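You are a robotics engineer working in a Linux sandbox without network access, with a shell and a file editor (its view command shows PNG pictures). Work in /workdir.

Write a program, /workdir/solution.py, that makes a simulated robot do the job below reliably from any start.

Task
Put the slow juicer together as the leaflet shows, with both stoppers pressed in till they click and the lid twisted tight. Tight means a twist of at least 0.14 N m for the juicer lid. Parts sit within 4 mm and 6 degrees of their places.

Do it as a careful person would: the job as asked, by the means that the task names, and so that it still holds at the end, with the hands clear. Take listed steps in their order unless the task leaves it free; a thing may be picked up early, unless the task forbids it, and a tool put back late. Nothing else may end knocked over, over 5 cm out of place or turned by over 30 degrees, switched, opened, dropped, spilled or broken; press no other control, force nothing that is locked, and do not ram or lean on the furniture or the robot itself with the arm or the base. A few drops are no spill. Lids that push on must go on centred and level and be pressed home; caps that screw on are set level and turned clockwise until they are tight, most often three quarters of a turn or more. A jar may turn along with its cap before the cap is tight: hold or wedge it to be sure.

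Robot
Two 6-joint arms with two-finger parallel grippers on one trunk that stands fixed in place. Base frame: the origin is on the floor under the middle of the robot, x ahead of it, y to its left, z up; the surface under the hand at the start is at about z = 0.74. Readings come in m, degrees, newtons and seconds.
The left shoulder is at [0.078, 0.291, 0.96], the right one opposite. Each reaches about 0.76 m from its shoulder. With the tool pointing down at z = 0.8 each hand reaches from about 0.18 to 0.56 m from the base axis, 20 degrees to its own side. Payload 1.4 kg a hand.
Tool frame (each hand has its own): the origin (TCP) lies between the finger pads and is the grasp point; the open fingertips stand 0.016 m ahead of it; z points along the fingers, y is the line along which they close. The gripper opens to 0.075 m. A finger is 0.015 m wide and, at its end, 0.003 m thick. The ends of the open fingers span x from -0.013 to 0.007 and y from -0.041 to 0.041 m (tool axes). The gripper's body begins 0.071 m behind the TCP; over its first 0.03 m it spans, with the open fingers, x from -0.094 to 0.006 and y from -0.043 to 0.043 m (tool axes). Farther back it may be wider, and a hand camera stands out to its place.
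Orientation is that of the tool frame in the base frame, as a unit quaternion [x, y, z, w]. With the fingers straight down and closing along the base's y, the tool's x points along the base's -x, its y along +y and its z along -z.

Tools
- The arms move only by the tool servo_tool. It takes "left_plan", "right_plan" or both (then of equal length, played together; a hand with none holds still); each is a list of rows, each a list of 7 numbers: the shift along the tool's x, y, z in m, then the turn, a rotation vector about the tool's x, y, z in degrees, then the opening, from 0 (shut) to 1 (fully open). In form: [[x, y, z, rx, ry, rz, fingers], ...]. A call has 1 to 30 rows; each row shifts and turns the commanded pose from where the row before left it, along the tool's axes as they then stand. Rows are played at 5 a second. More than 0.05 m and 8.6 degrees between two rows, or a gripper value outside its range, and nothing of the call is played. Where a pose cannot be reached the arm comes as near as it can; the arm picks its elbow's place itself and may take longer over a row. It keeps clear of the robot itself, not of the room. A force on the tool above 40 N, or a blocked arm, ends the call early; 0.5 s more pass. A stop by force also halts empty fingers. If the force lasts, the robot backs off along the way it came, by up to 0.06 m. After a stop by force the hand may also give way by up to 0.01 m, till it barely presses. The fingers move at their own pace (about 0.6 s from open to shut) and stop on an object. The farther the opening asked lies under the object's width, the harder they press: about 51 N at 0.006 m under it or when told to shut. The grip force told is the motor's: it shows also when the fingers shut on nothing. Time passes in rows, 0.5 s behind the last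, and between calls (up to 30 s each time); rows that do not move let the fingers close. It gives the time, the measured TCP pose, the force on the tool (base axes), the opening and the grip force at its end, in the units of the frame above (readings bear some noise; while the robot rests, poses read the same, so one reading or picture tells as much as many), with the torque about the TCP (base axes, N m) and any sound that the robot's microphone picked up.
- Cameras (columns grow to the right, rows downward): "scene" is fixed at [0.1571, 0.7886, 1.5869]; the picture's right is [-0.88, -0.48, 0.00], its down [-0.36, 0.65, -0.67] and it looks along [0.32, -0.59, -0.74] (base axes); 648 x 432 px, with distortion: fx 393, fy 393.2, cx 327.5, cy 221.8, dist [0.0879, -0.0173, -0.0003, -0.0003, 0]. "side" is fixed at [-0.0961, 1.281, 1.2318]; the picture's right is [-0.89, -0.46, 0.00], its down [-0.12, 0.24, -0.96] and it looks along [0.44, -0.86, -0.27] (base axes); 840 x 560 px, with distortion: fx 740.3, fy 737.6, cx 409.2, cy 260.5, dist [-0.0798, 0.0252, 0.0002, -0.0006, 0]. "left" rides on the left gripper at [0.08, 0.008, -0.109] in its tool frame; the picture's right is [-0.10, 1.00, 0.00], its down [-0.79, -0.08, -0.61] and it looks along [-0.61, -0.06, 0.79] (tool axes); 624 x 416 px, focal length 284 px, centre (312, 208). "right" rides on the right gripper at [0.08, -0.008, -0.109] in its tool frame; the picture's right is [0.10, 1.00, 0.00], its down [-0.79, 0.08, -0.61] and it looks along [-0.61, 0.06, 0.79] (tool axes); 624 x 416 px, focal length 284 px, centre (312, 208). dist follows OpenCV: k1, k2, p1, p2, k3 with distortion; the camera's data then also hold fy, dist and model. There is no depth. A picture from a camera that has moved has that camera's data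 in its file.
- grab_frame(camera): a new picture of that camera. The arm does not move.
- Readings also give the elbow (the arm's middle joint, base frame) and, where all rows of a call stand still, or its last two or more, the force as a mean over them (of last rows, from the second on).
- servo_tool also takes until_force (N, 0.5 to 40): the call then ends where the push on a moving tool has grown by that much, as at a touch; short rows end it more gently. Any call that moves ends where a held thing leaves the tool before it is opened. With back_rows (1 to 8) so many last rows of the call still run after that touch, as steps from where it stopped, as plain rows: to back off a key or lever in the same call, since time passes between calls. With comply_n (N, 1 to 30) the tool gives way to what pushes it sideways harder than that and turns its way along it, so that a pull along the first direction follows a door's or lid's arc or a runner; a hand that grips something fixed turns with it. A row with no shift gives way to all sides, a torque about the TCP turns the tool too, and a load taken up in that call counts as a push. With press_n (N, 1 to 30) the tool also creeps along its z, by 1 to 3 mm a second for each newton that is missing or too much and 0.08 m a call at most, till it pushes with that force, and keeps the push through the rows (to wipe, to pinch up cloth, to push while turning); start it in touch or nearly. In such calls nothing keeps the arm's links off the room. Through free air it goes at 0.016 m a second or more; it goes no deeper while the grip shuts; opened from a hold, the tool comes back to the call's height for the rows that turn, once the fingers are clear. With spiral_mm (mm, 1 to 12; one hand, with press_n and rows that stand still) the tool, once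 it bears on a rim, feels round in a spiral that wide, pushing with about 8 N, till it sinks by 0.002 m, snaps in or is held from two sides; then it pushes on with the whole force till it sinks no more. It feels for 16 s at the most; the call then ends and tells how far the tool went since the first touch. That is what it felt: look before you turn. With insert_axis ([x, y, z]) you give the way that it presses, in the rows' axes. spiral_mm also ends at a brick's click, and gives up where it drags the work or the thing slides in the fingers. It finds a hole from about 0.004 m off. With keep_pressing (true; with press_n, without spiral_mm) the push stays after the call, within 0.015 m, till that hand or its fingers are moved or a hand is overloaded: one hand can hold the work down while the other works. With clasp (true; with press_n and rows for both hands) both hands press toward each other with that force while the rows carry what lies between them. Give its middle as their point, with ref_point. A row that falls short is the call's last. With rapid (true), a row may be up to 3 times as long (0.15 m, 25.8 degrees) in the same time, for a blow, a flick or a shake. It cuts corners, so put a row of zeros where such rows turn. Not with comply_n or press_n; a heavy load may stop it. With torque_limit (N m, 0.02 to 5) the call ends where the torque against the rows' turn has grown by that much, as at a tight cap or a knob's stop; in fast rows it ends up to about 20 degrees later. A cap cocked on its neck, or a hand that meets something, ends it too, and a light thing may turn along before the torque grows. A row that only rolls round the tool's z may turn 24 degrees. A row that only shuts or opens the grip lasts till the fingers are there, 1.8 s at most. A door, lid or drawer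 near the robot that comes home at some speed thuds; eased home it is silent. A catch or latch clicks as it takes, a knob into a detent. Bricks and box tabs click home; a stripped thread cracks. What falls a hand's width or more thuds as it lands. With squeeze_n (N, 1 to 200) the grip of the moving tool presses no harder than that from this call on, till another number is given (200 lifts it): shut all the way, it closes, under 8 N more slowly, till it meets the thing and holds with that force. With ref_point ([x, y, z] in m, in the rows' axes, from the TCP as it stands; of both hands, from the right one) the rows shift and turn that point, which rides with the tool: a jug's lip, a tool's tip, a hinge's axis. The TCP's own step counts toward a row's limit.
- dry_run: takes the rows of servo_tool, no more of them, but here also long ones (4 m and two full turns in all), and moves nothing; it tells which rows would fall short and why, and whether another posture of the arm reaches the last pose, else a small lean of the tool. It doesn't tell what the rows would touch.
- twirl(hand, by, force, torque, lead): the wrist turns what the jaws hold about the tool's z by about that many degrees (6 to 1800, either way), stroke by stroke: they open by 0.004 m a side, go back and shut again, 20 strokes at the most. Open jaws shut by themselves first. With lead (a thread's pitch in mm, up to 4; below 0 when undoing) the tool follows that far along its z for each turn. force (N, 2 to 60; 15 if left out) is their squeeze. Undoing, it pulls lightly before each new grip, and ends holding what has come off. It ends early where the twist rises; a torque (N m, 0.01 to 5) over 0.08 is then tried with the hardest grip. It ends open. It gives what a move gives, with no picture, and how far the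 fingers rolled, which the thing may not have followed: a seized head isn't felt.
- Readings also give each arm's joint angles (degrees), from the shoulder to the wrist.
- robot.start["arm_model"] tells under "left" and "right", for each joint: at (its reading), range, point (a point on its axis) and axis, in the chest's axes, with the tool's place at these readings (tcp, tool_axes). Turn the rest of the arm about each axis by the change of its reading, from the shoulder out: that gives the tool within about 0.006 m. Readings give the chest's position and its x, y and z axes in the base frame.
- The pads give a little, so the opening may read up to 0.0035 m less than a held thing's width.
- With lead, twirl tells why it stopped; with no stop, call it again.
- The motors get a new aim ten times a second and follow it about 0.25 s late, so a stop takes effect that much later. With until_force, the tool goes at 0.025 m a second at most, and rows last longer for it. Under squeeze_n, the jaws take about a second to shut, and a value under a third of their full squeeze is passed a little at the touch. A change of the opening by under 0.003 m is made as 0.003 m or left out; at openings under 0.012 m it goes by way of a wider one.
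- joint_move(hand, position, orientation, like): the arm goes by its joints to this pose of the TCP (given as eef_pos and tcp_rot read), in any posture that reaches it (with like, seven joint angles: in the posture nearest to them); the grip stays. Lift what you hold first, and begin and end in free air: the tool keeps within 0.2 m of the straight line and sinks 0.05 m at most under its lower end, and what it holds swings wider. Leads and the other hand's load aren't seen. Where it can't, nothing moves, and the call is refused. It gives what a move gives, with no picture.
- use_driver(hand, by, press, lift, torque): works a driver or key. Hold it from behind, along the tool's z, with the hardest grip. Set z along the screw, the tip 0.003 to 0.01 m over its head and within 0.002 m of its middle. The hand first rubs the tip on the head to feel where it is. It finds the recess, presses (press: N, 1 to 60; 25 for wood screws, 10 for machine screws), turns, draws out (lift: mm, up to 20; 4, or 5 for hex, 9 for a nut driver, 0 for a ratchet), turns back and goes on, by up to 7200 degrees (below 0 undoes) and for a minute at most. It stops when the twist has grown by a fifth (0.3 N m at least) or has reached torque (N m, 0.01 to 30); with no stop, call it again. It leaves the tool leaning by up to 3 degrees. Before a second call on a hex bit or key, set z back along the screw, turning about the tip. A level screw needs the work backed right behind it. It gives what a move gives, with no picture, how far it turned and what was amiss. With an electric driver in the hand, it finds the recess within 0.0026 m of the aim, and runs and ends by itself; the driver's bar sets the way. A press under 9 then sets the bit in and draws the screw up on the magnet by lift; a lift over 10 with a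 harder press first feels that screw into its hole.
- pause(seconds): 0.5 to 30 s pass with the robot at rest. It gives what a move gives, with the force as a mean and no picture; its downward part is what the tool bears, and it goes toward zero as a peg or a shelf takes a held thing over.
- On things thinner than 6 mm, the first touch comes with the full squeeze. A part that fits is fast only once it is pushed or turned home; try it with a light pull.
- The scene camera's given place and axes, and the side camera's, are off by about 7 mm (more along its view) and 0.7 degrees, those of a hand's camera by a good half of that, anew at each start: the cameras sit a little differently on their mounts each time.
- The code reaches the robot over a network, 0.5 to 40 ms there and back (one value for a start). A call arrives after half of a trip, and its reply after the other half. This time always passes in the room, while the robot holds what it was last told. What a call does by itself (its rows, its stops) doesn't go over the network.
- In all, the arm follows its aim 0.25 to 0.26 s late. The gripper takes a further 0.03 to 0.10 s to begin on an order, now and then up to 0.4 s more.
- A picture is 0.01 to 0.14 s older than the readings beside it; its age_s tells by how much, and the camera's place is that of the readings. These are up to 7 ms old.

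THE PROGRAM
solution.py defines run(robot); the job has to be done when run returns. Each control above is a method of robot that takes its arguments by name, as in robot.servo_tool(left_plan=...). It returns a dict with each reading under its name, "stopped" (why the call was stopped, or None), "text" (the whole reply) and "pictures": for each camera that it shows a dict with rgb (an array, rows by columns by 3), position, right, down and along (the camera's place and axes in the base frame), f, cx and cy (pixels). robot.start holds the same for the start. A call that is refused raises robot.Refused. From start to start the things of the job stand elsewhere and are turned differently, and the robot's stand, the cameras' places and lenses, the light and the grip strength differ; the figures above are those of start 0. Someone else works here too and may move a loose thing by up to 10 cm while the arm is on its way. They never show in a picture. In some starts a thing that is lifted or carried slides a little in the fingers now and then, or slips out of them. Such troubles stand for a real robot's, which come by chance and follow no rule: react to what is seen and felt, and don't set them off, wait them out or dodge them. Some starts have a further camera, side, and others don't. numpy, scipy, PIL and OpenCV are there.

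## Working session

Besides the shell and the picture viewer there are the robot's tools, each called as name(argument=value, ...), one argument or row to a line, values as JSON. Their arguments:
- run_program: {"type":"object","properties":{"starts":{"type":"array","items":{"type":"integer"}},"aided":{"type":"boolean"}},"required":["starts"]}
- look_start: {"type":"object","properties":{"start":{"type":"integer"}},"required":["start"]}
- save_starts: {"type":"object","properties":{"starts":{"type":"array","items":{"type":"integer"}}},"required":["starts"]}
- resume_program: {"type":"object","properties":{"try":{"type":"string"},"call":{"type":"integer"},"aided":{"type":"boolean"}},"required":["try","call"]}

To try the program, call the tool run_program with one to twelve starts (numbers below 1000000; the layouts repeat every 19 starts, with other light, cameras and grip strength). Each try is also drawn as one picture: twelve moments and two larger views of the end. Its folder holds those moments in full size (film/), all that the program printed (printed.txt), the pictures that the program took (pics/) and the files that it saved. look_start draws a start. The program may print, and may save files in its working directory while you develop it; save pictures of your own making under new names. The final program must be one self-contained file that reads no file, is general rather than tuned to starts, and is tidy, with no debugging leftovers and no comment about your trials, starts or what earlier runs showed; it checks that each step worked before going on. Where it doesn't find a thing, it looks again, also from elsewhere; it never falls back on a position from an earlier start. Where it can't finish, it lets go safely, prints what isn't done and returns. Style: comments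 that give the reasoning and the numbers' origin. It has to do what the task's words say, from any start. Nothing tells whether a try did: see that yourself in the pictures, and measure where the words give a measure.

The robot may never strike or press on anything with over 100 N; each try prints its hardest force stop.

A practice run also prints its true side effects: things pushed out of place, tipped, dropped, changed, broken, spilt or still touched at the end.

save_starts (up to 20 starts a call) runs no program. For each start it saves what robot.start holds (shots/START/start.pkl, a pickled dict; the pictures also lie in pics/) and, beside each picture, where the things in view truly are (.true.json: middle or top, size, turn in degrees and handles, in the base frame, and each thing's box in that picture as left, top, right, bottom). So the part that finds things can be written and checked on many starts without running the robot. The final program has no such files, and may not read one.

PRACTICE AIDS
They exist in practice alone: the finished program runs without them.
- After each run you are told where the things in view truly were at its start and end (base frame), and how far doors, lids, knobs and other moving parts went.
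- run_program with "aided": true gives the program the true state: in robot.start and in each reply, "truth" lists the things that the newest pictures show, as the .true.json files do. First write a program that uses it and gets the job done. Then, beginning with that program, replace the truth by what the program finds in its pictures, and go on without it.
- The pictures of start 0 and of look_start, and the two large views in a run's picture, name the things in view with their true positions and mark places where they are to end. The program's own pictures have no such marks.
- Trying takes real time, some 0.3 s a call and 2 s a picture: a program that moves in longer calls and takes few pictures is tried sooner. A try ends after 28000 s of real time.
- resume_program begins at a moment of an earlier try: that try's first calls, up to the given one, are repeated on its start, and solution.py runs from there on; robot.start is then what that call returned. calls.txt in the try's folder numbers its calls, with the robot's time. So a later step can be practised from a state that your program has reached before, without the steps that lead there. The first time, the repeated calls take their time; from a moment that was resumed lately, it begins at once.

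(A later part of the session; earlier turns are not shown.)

View /workdir/tmp/a.png

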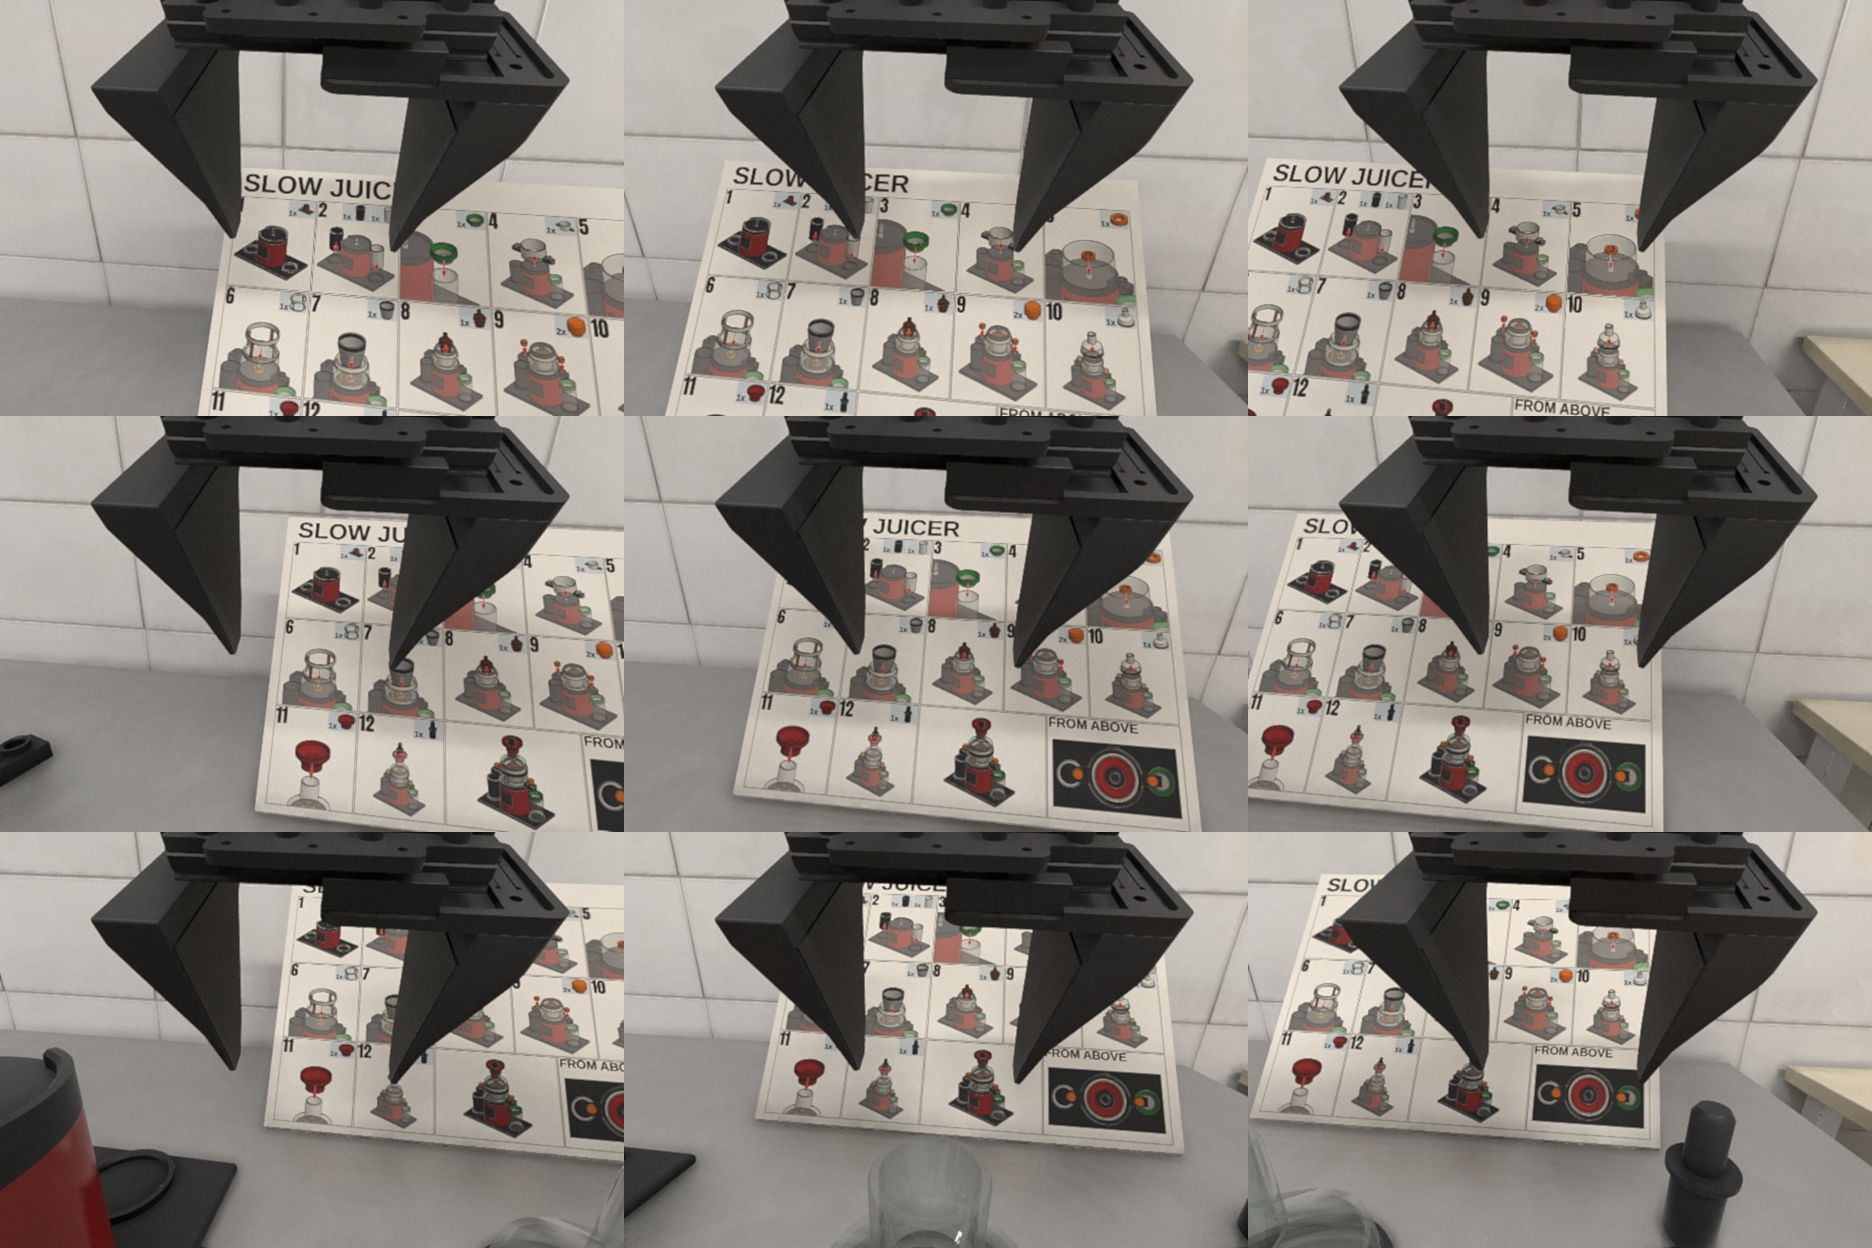

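```bash
cd /workdir; python3 -c "
import cv2,numpy as np
L=lambda f:cv2.imread(f'runs/002_start2/pics/{f}_right.png')[::-1,::-1]
a=cv2.resize(L('005')[170:416,60:540],None,fx=3.5,fy=3.5,interpolation=cv2.INTER_CUBIC)
b=cv2.resize(L('012')[270:416,100:580],None,fx=3.5,fy=3.5,interpolation=cv2.INTER_CUBIC)
cv2.imwrite('tmp/a.png',np.vstack([a,b]))
"
```

```text
(no output)
```

View /workdir/tmp/a.png

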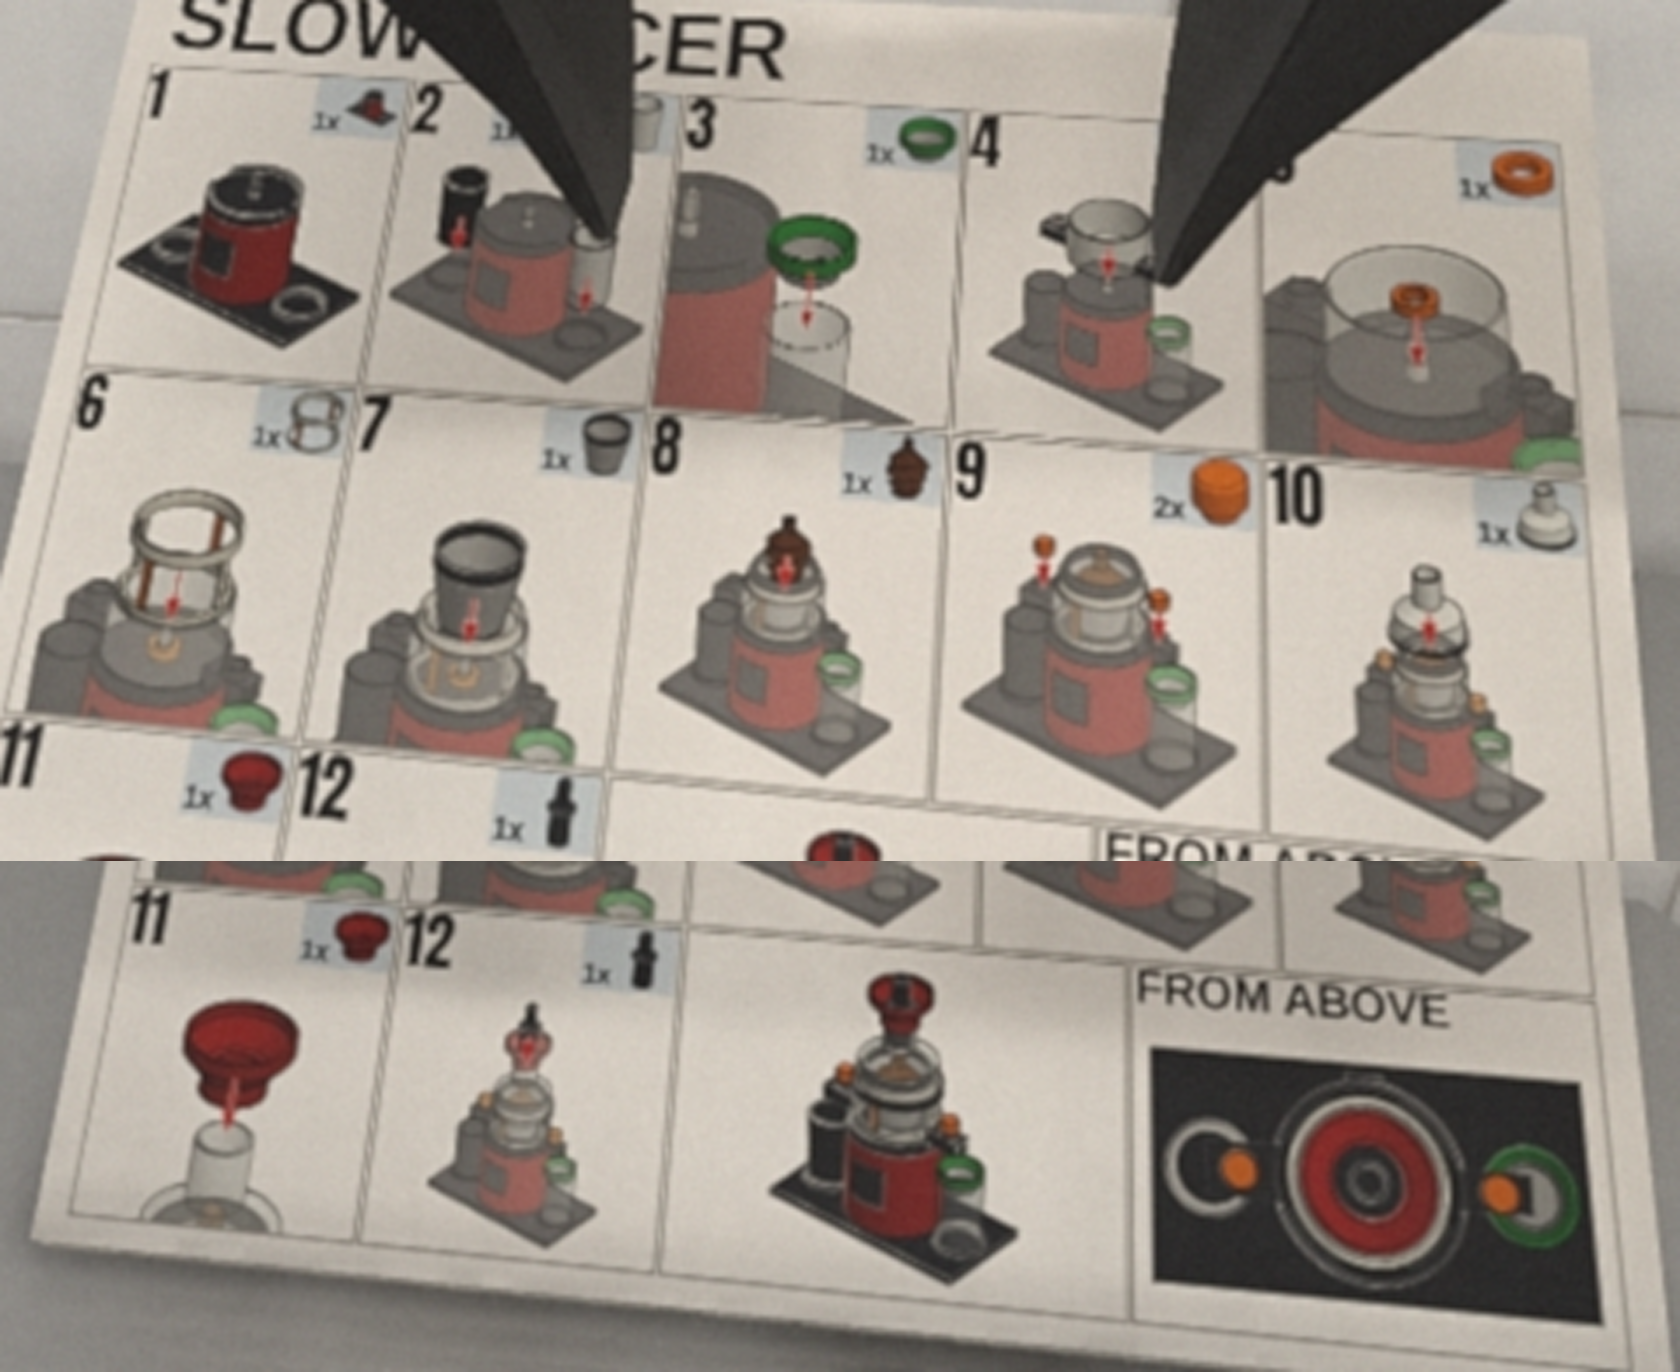

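```bash
mkdir -p /workdir/dev && cd /workdir && cat > dev/kin.py <<'E'
import numpy as np
from scipy.spatial.transform import Rotation as Rot
DOWN=np.diag([-1.,1,-1])
def rotv(v): return Rot.from_rotvec(v).as_matrix()
def rx(a): return rotv([a,0,0])
def ry(a): return rotv([0,a,0])
def rz(a): return rotv([0,0,a])
rad=np.radians; deg=np.degrees
SIDE={'left':1,'right':-1}
def q6(r,h):
    q=np.array(r[h+'_joint angles'],float); return rad(np.delete(q,2))
def fk(h,q):
    s=SIDE[h]
    R=rz(-s*q[0]); p=np.array([0.06,0.3*s,0.96])+R@[0.02,0,0]
    R=R@ry(q[1]); p=p+R@[0,0,0.264]
    R=R@ry(q[2]); p=p+R@[-0.06,0,0.245]
    R=R@ry(q[3]); p=p+R@[0,0,0.074]
    R=R@rx(-s*(q[4]-np.pi/2))@rz(-s*q[5])
    return p+R@[0.0437,0,0.1664],R
E
python3 -c "
import sys;sys.path.insert(0,'dev')
from kin import *
import pickle
for i in [0,2,3,4,9]:
    s=pickle.load(open(f'shots/{i}/start.pkl','rb'))
    for h in SIDE:
        q=rad(np.delete(s['arm_model'][h]['at'],2))
        p,R=fk(h,q)
        print(h,np.round((p-s[h+'_eef_pos'])*1000,1),np.round(deg(Rot.from_matrix(R.T@Rot.from_quat(s[h+'_tcp_rot']).as_matrix()).as_rotvec()),2))
for i in range(19):
    s=pickle.load(open(f'shots/{i}/start.pkl','rb'))
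    for h in SIDE:
        c=s['pictures'][h];R=Rot.from_quat(s[h+'_tcp_rot']).as_matrix()
        if i<4:print(i,h,c['f'],c['cx'],c['cy'],c['rgb'].shape,np.round(R.T@(c['position']-s[h+'_eef_pos']),4),np.round(R.T@c['right'],3),np.round(R.T@c['along'],3))
        else: print(c['f'],end=' ')
"
```

```text
left [ 0.3 -0.  -0.3] [ 0.04 -0.02  0.06]
right [ 0.3 -0.  -0.2] [-0.03 -0.02  0.04]
left [ 0.4 -0.1 -0.1] [-0.01 -0.    0.05]
right [ 0.3  0.  -0.2] [-0.06  0.02 -0.05]
left [ 0.2 -0.1 -0. ] [0.01 0.03 0.03]
right [ 0.2 -0.  -0.1] [ 0.09 -0.03 -0.02]
left [ 0.1  0.  -0.1] [-0.05 -0.03  0.02]
right [ 0.4  0.1 -0.4] [-0.06  0.04  0.02]
left [ 0.2  0.1 -0. ] [0.01 0.04 0.02]
right [ 0.3 -0.1 -0. ] [-0.04  0.02  0.06]
0 left 284.4 312.0 208.0 (416, 624, 3) [ 0.0805  0.0076 -0.1094] [-0.097  0.995  0.002] [-0.608 -0.061  0.791]
0 right 284.4 312.0 208.0 (416, 624, 3) [ 0.079  -0.0068 -0.1089] [0.097 0.995 0.003] [-0.608  0.057  0.792]
1 left 284.4 312.0 208.0 (416, 624, 3) [ 0.0807  0.0078 -0.1097] [-0.096  0.995 -0.001] [-0.607 -0.058  0.792]
1 right 284.4 312.0 208.0 (416, 624, 3) [ 0.0789 -0.0068 -0.1089] [0.098 0.995 0.   ] [-0.609  0.06   0.791]
2 left 284.4 312.0 208.0 (416, 624, 3) [ 0.0806  0.0075 -0.1097] [-0.097  0.995 -0.   ] [-0.61  -0.059  0.79 ]
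2 right 284.4 312.0 208.0 (416, 624, 3) [ 0.079  -0.0065 -0.1088] [0.097 0.995 0.001] [-0.61   0.058  0.79 ]
3 left 284.4 312.0 208.0 (416, 624, 3) [ 0.0807  0.0078 -0.1095] [-0.097  0.995 -0.   ] [-0.608 -0.059  0.792]
3 right 284.4 312.0 208.0 (416, 624, 3) [ 0.0793 -0.0069 -0.109 ] [ 0.097  0.995 -0.002] [-0.607  0.061  0.792]
284.4 284.4 284.4 284.4 284.4 284.4 284.4 284.4 284.4 284.4 284.4 284.4 284.4 284.4 284.4 284.4 284.4 284.4 284.4 284.4 284.4 284.4 284.4 284.4 284.4 284.4 284.4 284.4 284.4 284.4 
```

```bash
cd /workdir && cat >> dev/kin.py <<'E'
QLO=rad([-148,-88,2,-88,2,-118]);QHI=rad([173,118,175,88,178,118])
L1,L2,BEND=0.264,np.hypot(0.06,0.245),np.arctan2(0.06,0.245)
def ik(h,p,R):
    s=SIDE[h]
    w=p-R@[0.0437,0,0.1664]-[0.06,0.3*s,0.96]
    a=np.arctan2(w[1],w[0]); M=rz(-a)@R
    phi=np.arctan2(M[0,2],M[2,2])%(2*np.pi); beta=-np.arcsin(M[1,2]); gam=np.arctan2(M[1,0],M[1,1])
    r=np.hypot(w[0],w[1])-0.02-0.074*np.sin(phi); z=w[2]-0.074*np.cos(phi)
    c=(r*r+z*z-L1**2-L2**2)/(2*L1*L2)
    if abs(c)>1: return None
    e=np.arccos(c)
    q2=np.arctan2(r,z)-np.arctan2(L2*np.sin(e),L1+L2*c)
    return np.array([-s*a,q2,e+BEND,phi-q2-e-BEND,np.pi/2-s*beta,-s*gam])
def pose(r,h): return np.array(r[h+'_eef_pos']),Rot.from_quat(r[h+'_tcp_rot']).as_matrix()
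def tool(yaw,tilt): return rz(yaw)@ry(-tilt)@DOWN
def rows(p0,R0,p1,R1,g,step=0.04,ang=8):
    rv=Rot.from_matrix(R0.T@R1).as_rotvec()
    n=int(max(1,np.ceil(np.linalg.norm(p1-p0)/step),np.ceil(np.degrees(np.linalg.norm(rv))/ang)))
    out=[];R=R0
    for i in range(n):
        out.append(list(R.T@(p1-p0)/n)+list(np.degrees(rv)/n)+[g]); R=R@Rot.from_rotvec(rv/n).as_matrix()
    return [[float(x) for x in r] for r in out]
E
cat > dev/exp1.py <<'E'
def run(robot):
    np.set_printoptions(precision=1,suppress=True,linewidth=200)
    h='left'
    p,R=pose(robot.start,h)
    def go(p1,R1,tag='',g=1.0,extra=0,**k):
        nonlocal p,R
        pl=rows(p,R,p1,R1,g)+[[0,0,0,0,0,0,g]]*extra
        r=robot.servo_tool(left_plan=pl,**k); p,R=p1,R1
        pm,Rm=pose(r,h)
        print(tag,'t%.1f'%r['time'],'dp',(pm-p)*1000,'dR',deg(Rot.from_matrix(Rm@R.T).as_rotvec()),'dq',deg(q6(r,h)-ik(h,p,R)),'F',np.array(r[h+'_wrist_force']),r['stopped'])
        return r
    for i in range(3): go(p,R,'zero')
    go(np.array([0.5,0.1,1.0]),tool(-0.4,0.5),'big')
    for i in range(3): go(p,R,'zero')
    for ax in range(3):
        for sg in [1,-1]:
            for i in range(5): go(p+np.eye(3)[ax]*0.001*sg,R,'ax%d %d'%(ax,sg))
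    for sg in [1,-1]:
        for i in range(4): go(p,rz(rad(0.5*sg))@R,'rz %d'%sg)
    for i in range(3): go(p-[0,0,0.02],R,'down')
    for i in range(3): go(p+[0,0,0.02],R,'up')
    go(p+[0,0.1,0.0],R,'y')
    go(p,R,'zero',extra=5)
    go(p+[0,-0.1,0.0],R,'y')
    go(p,R,'zero',extra=5)
E
cat dev/kin.py dev/exp1.py > solution.py
```

```text
(no output)
```

run_program(
  starts=[2],
)

```text
start 2: the program ran to its end; ended at 45 s after 55 calls; force stops 0; side effects: none; picture: runs/003_start2/film.png
truly, at the start (base frame, m): juicer base middle [0.427, -0.013, 0.818], turned 178.0 degrees; juice cup middle [0.338, -0.319, 0.783], turned -7.0 degrees; pulp cup middle [0.233, 0.068, 0.783], turned -161.0 degrees; cup sieve middle [0.394, -0.155, 0.752], turned 126.0 degrees; juicer bowl middle [0.57, 0.186, 0.769], turned 164.0 degrees; shaft seal middle [0.232, -0.115, 0.744], turned 64.0 degrees; wiper cage middle [0.371, 0.178, 0.773], turned -109.0 degrees; juicing screen middle [0.257, 0.319, 0.779], turned 79.0 degrees; auger middle [0.222, -0.224, 0.784], turned -154.0 degrees; hopper middle [0.415, -0.494, 0.762], turned 29.0 degrees; pusher middle [0.529, -0.512, 0.788], turned 108.0 degrees; spout stopper middle [0.289, -0.456, 0.75], turned 8.0 degrees; spout stopper middle [0.24, -0.374, 0.75], turned 159.0 degrees; juicer lid middle [0.456, -0.285, 0.792], turned -169.0 degrees; juicer leaflet middle [0.71, -0.307, 0.873], turned -91.0 degrees
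truly, at the end (base frame, m): juicer base middle [0.427, -0.013, 0.818], turned 178.0 degrees; juice cup middle [0.338, -0.319, 0.783], turned -7.0 degrees; pulp cup middle [0.233, 0.068, 0.783], turned -161.0 degrees; cup sieve middle [0.394, -0.155, 0.752], turned 126.0 degrees; juicer bowl middle [0.57, 0.186, 0.769], turned 164.0 degrees; shaft seal middle [0.232, -0.115, 0.744], turned 64.0 degrees; wiper cage middle [0.371, 0.178, 0.773], turned -109.0 degrees; juicing screen middle [0.257, 0.319, 0.779], turned 79.0 degrees; auger middle [0.222, -0.224, 0.784], turned -154.0 degrees; hopper middle [0.415, -0.494, 0.762], turned 29.0 degrees; pusher middle [0.529, -0.512, 0.788], turned 108.0 degrees; spout stopper middle [0.289, -0.456, 0.75], turned 8.0 degrees; spout stopper middle [0.24, -0.374, 0.75], turned 159.0 degrees; juicer lid middle [0.456, -0.285, 0.792], turned -169.0 degrees; juicer leaflet middle [0.71, -0.307, 0.873], turned -91.0 degrees
25.8 dp [0.3 0.2 0.1] dR [-0.   0.2 -0.1] dq [-0.1  0.4 -0.7  0.4 -0.2 -0.1] F [ 1.7 -1.1  1. ] None
ax2 -1 t26.6 dp [-0.4 -0.1 -0.8] dR [ 0.1  0.4 -0.1] dq [ 0.   0.3 -0.5  0.5 -0.1 -0.1] F [ 3.4 -1.1  3. ] None
ax2 -1 t27.3 dp [-0.3  0.5 -0.9] dR [ 0.1  0.4 -0.1] dq [-0.1  0.3 -0.3  0.4 -0.2 -0.1] F [ 2.7 -0.1  1.7] None
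ax2 -1 t28.0 dp [-0.2 -0.1 -1.1] dR [ 0.   0.4 -0.2] dq [ 0.   0.4 -0.4  0.4 -0.2 -0.1] F [ 2.2 -0.6  1.2] None
ax2 -1 t28.8 dp [-0.5 -0.1 -1.1] dR [ 0.1  0.4 -0.1] dq [ 0.   0.4 -0.5  0.4 -0.1 -0.1] F [-3.3  1.6 -1.7] None
rz 1 t29.5 dp [-0.6 -0.2 -1.1] dR [ 0.   0.4 -0.2] dq [-0.   0.4 -0.4  0.4 -0.3 -0.1] F [ 0.   0.9 -0.6] None
rz 1 t30.3 dp [-0.7  0.3 -1. ] dR [-0.1 -0.  -0.1] dq [-0.1 -0.2  0.6 -0.3 -0.1 -0.1] F [ 4.5 -0.8  1.9] None
rz 1 t31.0 dp [ 0.1 -0.4  0.1] dR [-0.2 -0.1 -0.4] dq [-0.  -0.  -0.  -0.2 -0.2 -0.3] F [-2.8  2.1 -1.7] None
rz 1 t31.8 dp [ 0.3  0.3 -0.3] dR [-0.2  0.1 -0.1] dq [-0.1 -0.   0.1 -0.2 -0.2 -0.1] F [0.8 0.2 0. ] None
rz -1 t32.5 dp [ 0.3  0.4 -0.4] dR [-0.2  0.1  0.1] dq [-0.1 -0.   0.2 -0.2 -0.2 -0. ] F [0.9 0.5 0.6] None
rz -1 t33.2 dp [ 0.4  0.6 -0.4] dR [-0.2  0.   0.2] dq [-0.1 -0.   0.2 -0.1 -0.1  0.2] F [-1.1 -0.8  0.9] None
rz -1 t34.0 dp [ 1.3 -0.1  1.2] dR [-0.2 -0.2  0.5] dq [-0.   0.2 -0.6  0.1  0.   0.4] F [-1.9  1.4 -1.6] None
rz -1 t34.7 dp [ 0.1  0.2 -0.3] dR [-0.1 -0.   0.3] dq [ 0.   0.1 -0.1 -0.1  0.2  0.3] F [-0.1 -1.1 -0.1] None
down t35.5 dp [-0.3 -0.2 -1.6] dR [-0.   0.1  0.3] dq [ 0.1  0.1  0.1 -0.2  0.2  0.3] F [ 3.6 -1.5  1.3] None
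down t36.2 dp [-0.6 -0.4 -1.7] dR [0.1 0.2 0.3] dq [ 0.1  0.   0.3 -0.1  0.2  0.3] F [ 4.  -0.8  0.9] None
down t37.0 dp [-1.2 -0.9  0.5] dR [-0.  -0.   0.2] dq [ 0.2 -0.2  0.2 -0.2  0.3  0.4] F [ 1.1 -0.3  1. ] None
up t37.7 dp [ 0.  -1.2 -0.3] dR [-0.1 -0.3  0.3] dq [ 0.2 -0.1  0.3 -0.4  0.3  0.3] F [-2.   1.5 -0.9] None
up t38.5 dp [ 0.1 -0.9  1.4] dR [-0.1 -0.4  0.2] dq [ 0.1 -0.2  0.1 -0.2  0.2  0.3] F [-4.1  1.7 -1.5] None
up t39.2 dp [-0.6 -1.5  1.7] dR [-0.1 -0.4  0.2] dq [ 0.2 -0.2  0.  -0.2  0.3  0.3] F [-3.7  1.6 -2. ] None
y t40.3 dp [-0.1 -1.7 -1.2] dR [0.1 0.1 0.3] dq [ 0.3  0.1  0.1 -0.3  0.4  0.5] F [ 4.1 -0.7  0.7] None
zero t42.1 dp [-0.1 -1.3 -1.4] dR [0.2 0.1 0.5] dq [ 0.2  0.1  0.1 -0.2  0.4  0.6] F [1.9 0.2 1.3] None
y t43.2 dp [ 1.7  0.5 -0.1] dR [-0.3 -0.4  0. ] dq [-0.2 -0.1  0.2 -0.6 -0.1 -0.1] F [-3.4  1.4 -2.7] None
zero t45.0 dp [1.5 0.2 0. ] dR [-0.3 -0.4  0. ] dq [-0.1 -0.1  0.2 -0.6 -0.2 -0.2] F [-3.7  0.8 -1.5] None
```

```bash
cd /workdir && head -32 runs/003_start2/printed.txt
```

```text
zero t0.8 dp [ 0.  -0.1  0. ] dR [0. 0. 0.] dq [ 0.   0.1 -0.  -0.   0.   0.1] F [ 0.2  0.7 -0.5] None
zero t1.5 dp [ 0.  -0.1  0. ] dR [0. 0. 0.] dq [ 0.   0.1 -0.  -0.   0.   0.1] F [-0.8  0.2 -0.2] None
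zero t2.3 dp [ 0.  -0.1  0. ] dR [0. 0. 0.] dq [ 0.   0.1 -0.  -0.   0.   0.1] F [0.1 1.2 0.9] None
big t4.2 dp [ 0.3 -1.2  2.5] dR [-0.3  0.1  0.2] dq [ 0.   0.5 -1.3  0.9 -0.1  0.3] F [-3.6  2.8 -1.8] None
zero t5.0 dp [ 0.4 -1.3  2.7] dR [-0.3  0.   0.2] dq [ 0.1  0.4 -1.3  0.8 -0.1  0.3] F [-3.1  0.6 -1.4] None
zero t5.7 dp [ 0.4 -1.3  2.7] dR [-0.3  0.   0.2] dq [ 0.1  0.4 -1.3  0.8 -0.1  0.3] F [-2.7  0.1 -1.5] None
zero t6.5 dp [ 0.4 -1.3  2.7] dR [-0.3  0.   0.2] dq [ 0.1  0.4 -1.3  0.8 -0.1  0.3] F [-3.5  0.3 -0.7] None
ax0 1 t7.2 dp [ 1.  -0.8  2.1] dR [-0.3  0.1  0.2] dq [-0.   0.5 -1.4  0.8 -0.2  0.3] F [-3.8  1.5 -0.8] None
ax0 1 t7.9 dp [ 0.5 -0.5  1.6] dR [-0.1  0.1  0.3] dq [-0.1  0.5 -1.   0.7 -0.   0.2] F [-1.6  0.9 -1.4] None
ax0 1 t8.7 dp [ 0.3 -0.1  1. ] dR [-0.1  0.1  0.3] dq [-0.   0.3 -0.7  0.5 -0.1  0.2] F [-2.1  1.9 -1.2] None
ax0 1 t9.4 dp [-0.2  0.7  0.5] dR [-0.1  0.2  0.2] dq [-0.1  0.1 -0.3  0.3 -0.1  0.2] F [-2.8  1.  -1. ] None
ax0 1 t10.2 dp [-0.2  0.6  0.1] dR [-0.   0.1  0.3] dq [-0.1  0.1 -0.2  0.1 -0.1  0.2] F [-2.7  1.6 -2.7] None
ax0 -1 t10.9 dp [0.1 0.  0. ] dR [0.  0.2 0.2] dq [-0.1  0.3 -0.5  0.3  0.   0.2] F [ 0.5 -0.4 -0.1] None
ax0 -1 t11.7 dp [-0.3  0.2 -1. ] dR [0.  0.3 0.2] dq [-0.   0.4 -0.5  0.4 -0.   0.2] F [ 2.2 -0.7  0.7] None
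ax0 -1 t12.4 dp [-0.4  0.  -0.9] dR [0.1 0.4 0.1] dq [ 0.   0.5 -0.6  0.6 -0.   0.1] F [ 2.4 -1.4  1.1] None
ax0 -1 t13.1 dp [-1.   0.2 -0.9] dR [0.1 0.4 0.1] dq [-0.   0.3 -0.5  0.6 -0.1  0.1] F [ 4.3 -1.1  1.1] None
ax0 -1 t13.9 dp [-0.5  0.6 -1.2] dR [0.1 0.4 0.1] dq [-0.1  0.4 -0.5  0.6 -0.1  0. ] F [ 2.6 -1.4  1. ] None
ax1 1 t14.6 dp [-0.3  0.8 -1. ] dR [0.1 0.4 0.2] dq [-0.1  0.4 -0.6  0.6 -0.1  0. ] F [ 3.2 -1.3  2.3] None
ax1 1 t15.4 dp [-0.8  0.2 -1.1] dR [0.1 0.4 0.2] dq [-0.1  0.4 -0.4  0.4 -0.1  0.1] F [ 3.5 -1.3  1.3] None
ax1 1 t16.1 dp [-0.6 -0.1 -1.3] dR [0.1 0.4 0.2] dq [-0.   0.5 -0.5  0.5 -0.   0.2] F [ 2.2 -1.5  1.5] None
ax1 1 t16.9 dp [-0.7 -0.  -1.5] dR [0.1 0.4 0.2] dq [-0.   0.4 -0.5  0.5  0.   0.3] F [ 1.7 -1.2  0.5] None
ax1 1 t17.6 dp [-0.4 -0.1 -1.5] dR [0.1 0.4 0.3] dq [ 0.   0.5 -0.6  0.5  0.1  0.3] F [ 3.  -2.1  0.9] None
ax1 -1 t18.4 dp [-0.7  0.3 -1.5] dR [0.1 0.4 0.2] dq [-0.   0.4 -0.4  0.5  0.   0.2] F [ 2.1 -1.4  1.3] None
ax1 -1 t19.1 dp [ 0.6 -0.8  0.1] dR [-0.1  0.2  0. ] dq [-0.   0.4 -0.7  0.4 -0.   0.1] F [-3.7  1.6 -1.9] None
ax1 -1 t19.9 dp [ 0.1 -0.6 -0.4] dR [ 0.   0.1 -0. ] dq [ 0.   0.4 -0.4  0.2  0.   0. ] F [-2.7  2.1 -2.3] None
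ax1 -1 t20.6 dp [ 0.1  0.3 -0.2] dR [-0.1  0.1 -0.1] dq [-0.1  0.2 -0.3  0.2 -0.1 -0.1] F [-0.8 -0.1 -0.8] None
ax1 -1 t21.3 dp [1.1 0.3 1.3] dR [-0.1 -0.2 -0.1] dq [-0.1  0.2 -0.7  0.3 -0.2 -0.2] F [-0.9  1.3 -0.7] None
ax2 1 t22.1 dp [0.6 0.2 0.7] dR [-0.1 -0.1 -0.1] dq [-0.1  0.2 -0.4  0.1 -0.2 -0.2] F [-1.2  0.9 -0.3] None
ax2 1 t22.8 dp [ 0.6 -0.1  0.4] dR [-0.1 -0.1 -0.1] dq [-0.1  0.1 -0.2 -0.  -0.2 -0.2] F [ 0.4 -0.2  1. ] None
ax2 1 t23.6 dp [ 0.9 -0.4  0.9] dR [-0.1 -0.1  0. ] dq [-0.1  0.2 -0.6  0.2 -0.2 -0.1] F [-1.9  1.8 -1.7] None
ax2 1 t24.3 dp [ 1.2 -0.2  0.9] dR [-0.1 -0.1  0. ] dq [-0.1  0.3 -0.6  0.1 -0.2 -0.1] F [ 2.9 -0.4  0.3] None
ax2 1 t25.1 dp [ 1.  -0.3  0.8] dR [-0.1 -0.1  0. ] dq [-0.1  0.3 -0.6  0.3 -0.2 -0.1] F [-2.2  0.  -1.1] None
```

```bash
cd /workdir && cat > dev/exp2.py <<'E'
import pickle
def feasible(h,p,R,m=3):
    q=ik(h,p,R)
    return q is not None and np.all(q>QLO+rad(m)) and np.all(q<QHI-rad(m)) and q[2]>rad(25)
def run(robot):
    cur={h:pose(robot.start,h) for h in SIDE}
    home=dict(cur)
    log=[]
    def go(h,p1,R1,g=1.0):
        p,R=cur[h]
        pl=rows(p,R,p1,R1,g)
        for i in range(0,len(pl),30):
            r=robot.servo_tool(**{h+'_plan':pl[i:i+30]})
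        if r['stopped'] or 'out of reach' in r['text']: print('STOP',r['stopped'],[k for k in r if 'reach' in k])
        cur[h]=(p1,R1)
        pm,Rm=pose(r,h)
        if np.linalg.norm(pm-p1)>0.01: cur[h]=(pm,Rm)
        return r
    tr=robot.start['truth']
    base=np.array([t for t in tr if t['name']=='juicer base'][0]['centre'])
    for h in SIDE:
        s=SIDE[h]
        go(h,np.array([0.25,0.45*s,1.05]),tool(0.5*s,0))
    for h in SIDE:
        s=SIDE[h]
        for t in tr:
            c=np.array(t['centre'])
            if t['name']=='juicer leaflet': continue
            if c[1]*s<0 and t['name']!='juicer base': continue
            if t['name']=='juicer base': c[2]=0.87
            az=np.arctan2(c[1]-0.3*s,c[0]-0.06)
            for tilt,dy in [(0,0),(20,25),(45,-20),(60,0)]:
                R=tool(az+rad(dy),rad(tilt))
                el=rad(71-tilt); v=rz(az+rad(dy))@[np.cos(el),0,-np.sin(el)]
                for d in np.arange(0.15,0.45,0.01):
                    cam=c-v*d; p=cam-R@[0.08,0.007*s,-0.109]
                    zmin=0.94 if np.linalg.norm((p-base)[:2])<0.15 else 0.88
                    if p[2]>zmin and cam[2]>(0.94 if np.linalg.norm((cam-base)[:2])<0.12 else 0.89) and feasible(h,p,R) and cam[0]>0.15: break
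                else: continue
                pc,Rc=cur[h]
                if min(pc[2],p[2])<0.98:
                    go(h,np.array([pc[0],pc[1],max(pc[2],0.98)]),Rc)
                    if feasible(h,np.array([p[0],p[1],max(p[2],0.98)]),R): go(h,np.array([p[0],p[1],max(p[2],0.98)]),R)
                r=go(h,p,R)
                g=robot.grab_frame(camera=h)
                log.append(dict(name=t['name'],h=h,tilt=tilt,r={k:v for k,v in r.items() if k not in('text','truth')},pic=g['pictures'][h],truth=g['truth']))
        pc,Rc=cur[h]
        go(h,np.array([pc[0],pc[1],max(pc[2],1.0)]),Rc)
        go(h,np.array([0.25,0.45*s,1.05]),tool(0.5*s,0))
    pickle.dump(dict(log=log,start=robot.start),open('log.pkl','wb'))
    print(len(log))
E
cat dev/kin.py dev/exp2.py > solution.py
```

```text
(no output)
```

run_program(
  starts=[0,3],
  aided=true,
)

```text
start 0: the program ran to its end; ended at 149 s after 140 calls; force stops 0; side effects: none; picture: runs/004_start0/film.png
truly, at the start (base frame, m): juicer base middle [0.589, 0.145, 0.818], turned -80.0 degrees; juice cup middle [0.389, -0.37, 0.783], turned 37.0 degrees; pulp cup middle [0.348, 0.374, 0.783], turned 19.0 degrees; cup sieve middle [0.416, 0.01, 0.752], turned -77.0 degrees; juicer bowl middle [0.642, 0.453, 0.769], turned -129.0 degrees; shaft seal middle [0.369, -0.072, 0.744], turned -175.0 degrees; wiper cage middle [0.454, 0.376, 0.773], turned -88.0 degrees; juicing screen middle [0.441, 0.55, 0.779], turned 132.0 degrees; auger middle [0.385, 0.232, 0.784], turned -171.0 degrees; hopper middle [0.531, -0.33, 0.762], turned -109.0 degrees; pusher middle [0.494, -0.144, 0.788], turned 0.0 degrees; spout stopper middle [0.431, 0.075, 0.75], turned -13.0 degrees; spout stopper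 middle [0.328, 0.063, 0.75], turned -126.0 degrees; juicer lid middle [0.62, -0.164, 0.792], turned -167.0 degrees
truly, at the end (base frame, m): juicer base middle [0.589, 0.145, 0.818], turned -80.0 degrees; juice cup middle [0.389, -0.37, 0.783], turned 37.0 degrees; pulp cup middle [0.348, 0.374, 0.783], turned 19.0 degrees; cup sieve middle [0.416, 0.01, 0.752], turned -77.0 degrees; juicer bowl middle [0.642, 0.453, 0.769], turned -129.0 degrees; shaft seal middle [0.369, -0.072, 0.744], turned -175.0 degrees; wiper cage middle [0.454, 0.376, 0.773], turned -88.0 degrees; juicing screen middle [0.441, 0.55, 0.779], turned 132.0 degrees; auger middle [0.385, 0.232, 0.784], turned -171.0 degrees; hopper middle [0.531, -0.33, 0.762], turned -109.0 degrees; pusher middle [0.494, -0.144, 0.788], turned 0.0 degrees; spout stopper middle [0.431, 0.075, 0.75], turned -13.0 degrees; spout stopper middle [0.328, 0.063, 0.75], turned -126.0 degrees; juicer lid middle [0.62, -0.164, 0.792], turned -167.0 degrees
STOP None ['left hand out of reach, approached as far as the arm can']
STOP None ['right hand out of reach, approached as far as the arm can']
STOP None ['left hand out of reach, approached as far as the arm can']
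STOP None ['left hand out of reach, approached as far as the arm can']
STOP None ['left hand out of reach, approached as far as the arm can']
STOP None ['left hand out of reach, approached as far as the arm can']
STOP None ['right hand out of reach, approached as far as the arm can']
STOP None ['right hand out of reach, approached as far as the arm can']
STOP None ['right hand out of reach, approached as far as the arm can']
35

start 3: the program ran to its end; ended at 146 s after 139 calls; force stops 0; side effects: none; picture: runs/004_start3/film.png
truly, at the start (base frame, m): juicer base middle [0.591, 0.053, 0.818], turned 81.0 degrees; juice cup middle [0.537, -0.389, 0.783], turned 9.0 degrees; pulp cup middle [0.364, 0.409, 0.783], turned 143.0 degrees; cup sieve middle [0.365, 0.072, 0.752], turned 155.0 degrees; juicer bowl middle [0.635, 0.39, 0.769], turned 83.0 degrees; shaft seal middle [0.396, 0.172, 0.744], turned 93.0 degrees; wiper cage middle [0.472, 0.267, 0.773], turned 1.0 degrees; juicing screen middle [0.488, 0.419, 0.779], turned -59.0 degrees; auger middle [0.411, -0.051, 0.784], turned -10.0 degrees; hopper middle [0.674, -0.428, 0.762], turned 18.0 degrees; pusher middle [0.482, -0.238, 0.788], turned -87.0 degrees; spout stopper middle [0.457, 0.132, 0.75], turned 123.0 degrees; spout stopper middle [0.37, -0.132, 0.75], turned 34.0 degrees; juicer lid middle [0.655, -0.26, 0.792], turned 88.0 degrees
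truly, at the end (base frame, m): juicer base middle [0.591, 0.053, 0.818], turned 81.0 degrees; juice cup middle [0.537, -0.389, 0.783], turned 9.0 degrees; pulp cup middle [0.364, 0.409, 0.783], turned 143.0 degrees; cup sieve middle [0.365, 0.072, 0.752], turned 155.0 degrees; juicer bowl middle [0.635, 0.39, 0.769], turned 83.0 degrees; shaft seal middle [0.396, 0.172, 0.744], turned 93.0 degrees; wiper cage middle [0.472, 0.267, 0.773], turned 1.0 degrees; juicing screen middle [0.488, 0.419, 0.779], turned -59.0 degrees; auger middle [0.411, -0.051, 0.784], turned -10.0 degrees; hopper middle [0.674, -0.428, 0.762], turned 18.0 degrees; pusher middle [0.482, -0.238, 0.788], turned -87.0 degrees; spout stopper middle [0.457, 0.132, 0.75], turned 123.0 degrees; spout stopper middle [0.37, -0.132, 0.75], turned 34.0 degrees; juicer lid middle [0.655, -0.26, 0.792], turned 88.0 degrees
STOP None ['left hand out of reach, approached as far as the arm can']
STOP None ['right hand out of reach, approached as far as the arm can']
STOP None ['left hand out of reach, approached as far as the arm can']
STOP None ['left hand out of reach, approached as far as the arm can']
STOP None ['left hand out of reach, approached as far as the arm can']
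STOP None ['left hand out of reach, approached as far as the arm can']
STOP None ['left hand out of reach, approached as far as the arm can']
STOP None ['right hand out of reach, approached as far as the arm can']
STOP None ['right hand out of reach, approached as far as the arm can']
STOP None ['right hand out of reach, approached as far as the arm can']
35
```

```bash
cd /workdir; ls runs/*/ | head -40
```

```text
runs/002_start2/:
calls.txt
film
film.png
pics
printed.txt
solution.py

runs/003_start2/:
calls.txt
film
film.png
pics
printed.txt
solution.py

runs/004_start0/:
calls.txt
film
film.png
log.pkl
pics
printed.txt
solution.py

runs/004_start3/:
calls.txt
film
film.png
log.pkl
pics
printed.txt
solution.py
```

```bash
cd /workdir; cat > dev/view.py <<'E'
import cv2,numpy as np
def grid(ims,n,path):
    h=max(i.shape[0] for i in ims);w=max(i.shape[1] for i in ims)
    ims=[cv2.copyMakeBorder(i,0,h-i.shape[0],0,w-i.shape[1],cv2.BORDER_CONSTANT) for i in ims]
    while len(ims)%n: ims.append(ims[0]*0)
    cv2.imwrite(path,np.vstack([np.hstack(ims[r:r+n]) for r in range(0,len(ims),n)]))
def lab(im,t,s=0.6):
    im=np.ascontiguousarray(im);cv2.putText(im,str(t),(3,16),0,s,(0,0,0),3);cv2.putText(im,str(t),(3,16),0,s,(0,255,255),1);return im
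E
python3 -c "
import sys;sys.path.insert(0,'dev')
from view import *
import pickle
for s in (0,3):
    L=pickle.load(open(f'runs/004_start{s}/log.pkl','rb'))['log']
    print([(i,e['name'][-6:],e['h'][0],e['tilt']) for i,e in enumerate(L)])
    ims=[lab(e['pic']['rgb'][:260,150:474][::-1,::-1,::-1],f'{i}') for i,e in enumerate(L)]
    grid(ims,6,f'tmp/a{s}.png')
"
```

```text
[(0, 'r base', 'l', 45), (1, 'r base', 'l', 60), (2, 'lp cup', 'l', 0), (3, 'lp cup', 'l', 20), (4, ' sieve', 'l', 0), (5, ' sieve', 'l', 20), (6, ' sieve', 'l', 45), (7, 'r bowl', 'l', 45), (8, 'r cage', 'l', 0), (9, 'r cage', 'l', 20), (10, 'r cage', 'l', 45), (11, 'screen', 'l', 20), (12, 'screen', 'l', 45), (13, 'auger', 'l', 0), (14, 'auger', 'l', 20), (15, 'auger', 'l', 45), (16, 'topper', 'l', 0), (17, 'topper', 'l', 20), (18, 'topper', 'l', 45), (19, 'topper', 'l', 0), (20, 'topper', 'l', 20), (21, 'topper', 'l', 45), (22, 'r base', 'r', 45), (23, 'r base', 'r', 60), (24, 'ce cup', 'r', 0), (25, 'ce cup', 'r', 20), (26, 'ce cup', 'r', 45), (27, 't seal', 'r', 0), (28, 't seal', 'r', 20), (29, 'hopper', 'r', 20), (30, 'hopper', 'r', 45), (31, 'pusher', 'r', 20), (32, 'pusher', 'r', 45), (33, 'er lid', 'r', 20), (34, 'er lid', 'r', 45)]
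[(0, 'r base', 'l', 45), (1, 'r base', 'l', 60), (2, 'lp cup', 'l', 0), (3, 'lp cup', 'l', 20), (4, ' sieve', 'l', 0), (5, ' sieve', 'l', 20), (6, ' sieve', 'l', 45), (7, 'r bowl', 'l', 20), (8, 'r bowl', 'l', 45), (9, 't seal', 'l', 0), (10, 't seal', 'l', 20), (11, 't seal', 'l', 45), (12, 'r cage', 'l', 0), (13, 'r cage', 'l', 20), (14, 'r cage', 'l', 45), (15, 'screen', 'l', 0), (16, 'screen', 'l', 20), (17, 'screen', 'l', 45), (18, 'topper', 'l', 0), (19, 'topper', 'l', 20), (20, 'topper', 'l', 45), (21, 'r base', 'r', 45), (22, 'r base', 'r', 60), (23, 'ce cup', 'r', 20), (24, 'ce cup', 'r', 45), (25, 'auger', 'r', 0), (26, 'auger', 'r', 20), (27, 'auger', 'r', 45), (28, 'hopper', 'r', 45), (29, 'pusher', 'r', 0), (30, 'pusher', 'r', 20), (31, 'pusher', 'r', 45), (32, 'topper', 'r', 0), (33, 'topper', 'r', 20), (34, 'er lid', 'r', 45)]
```

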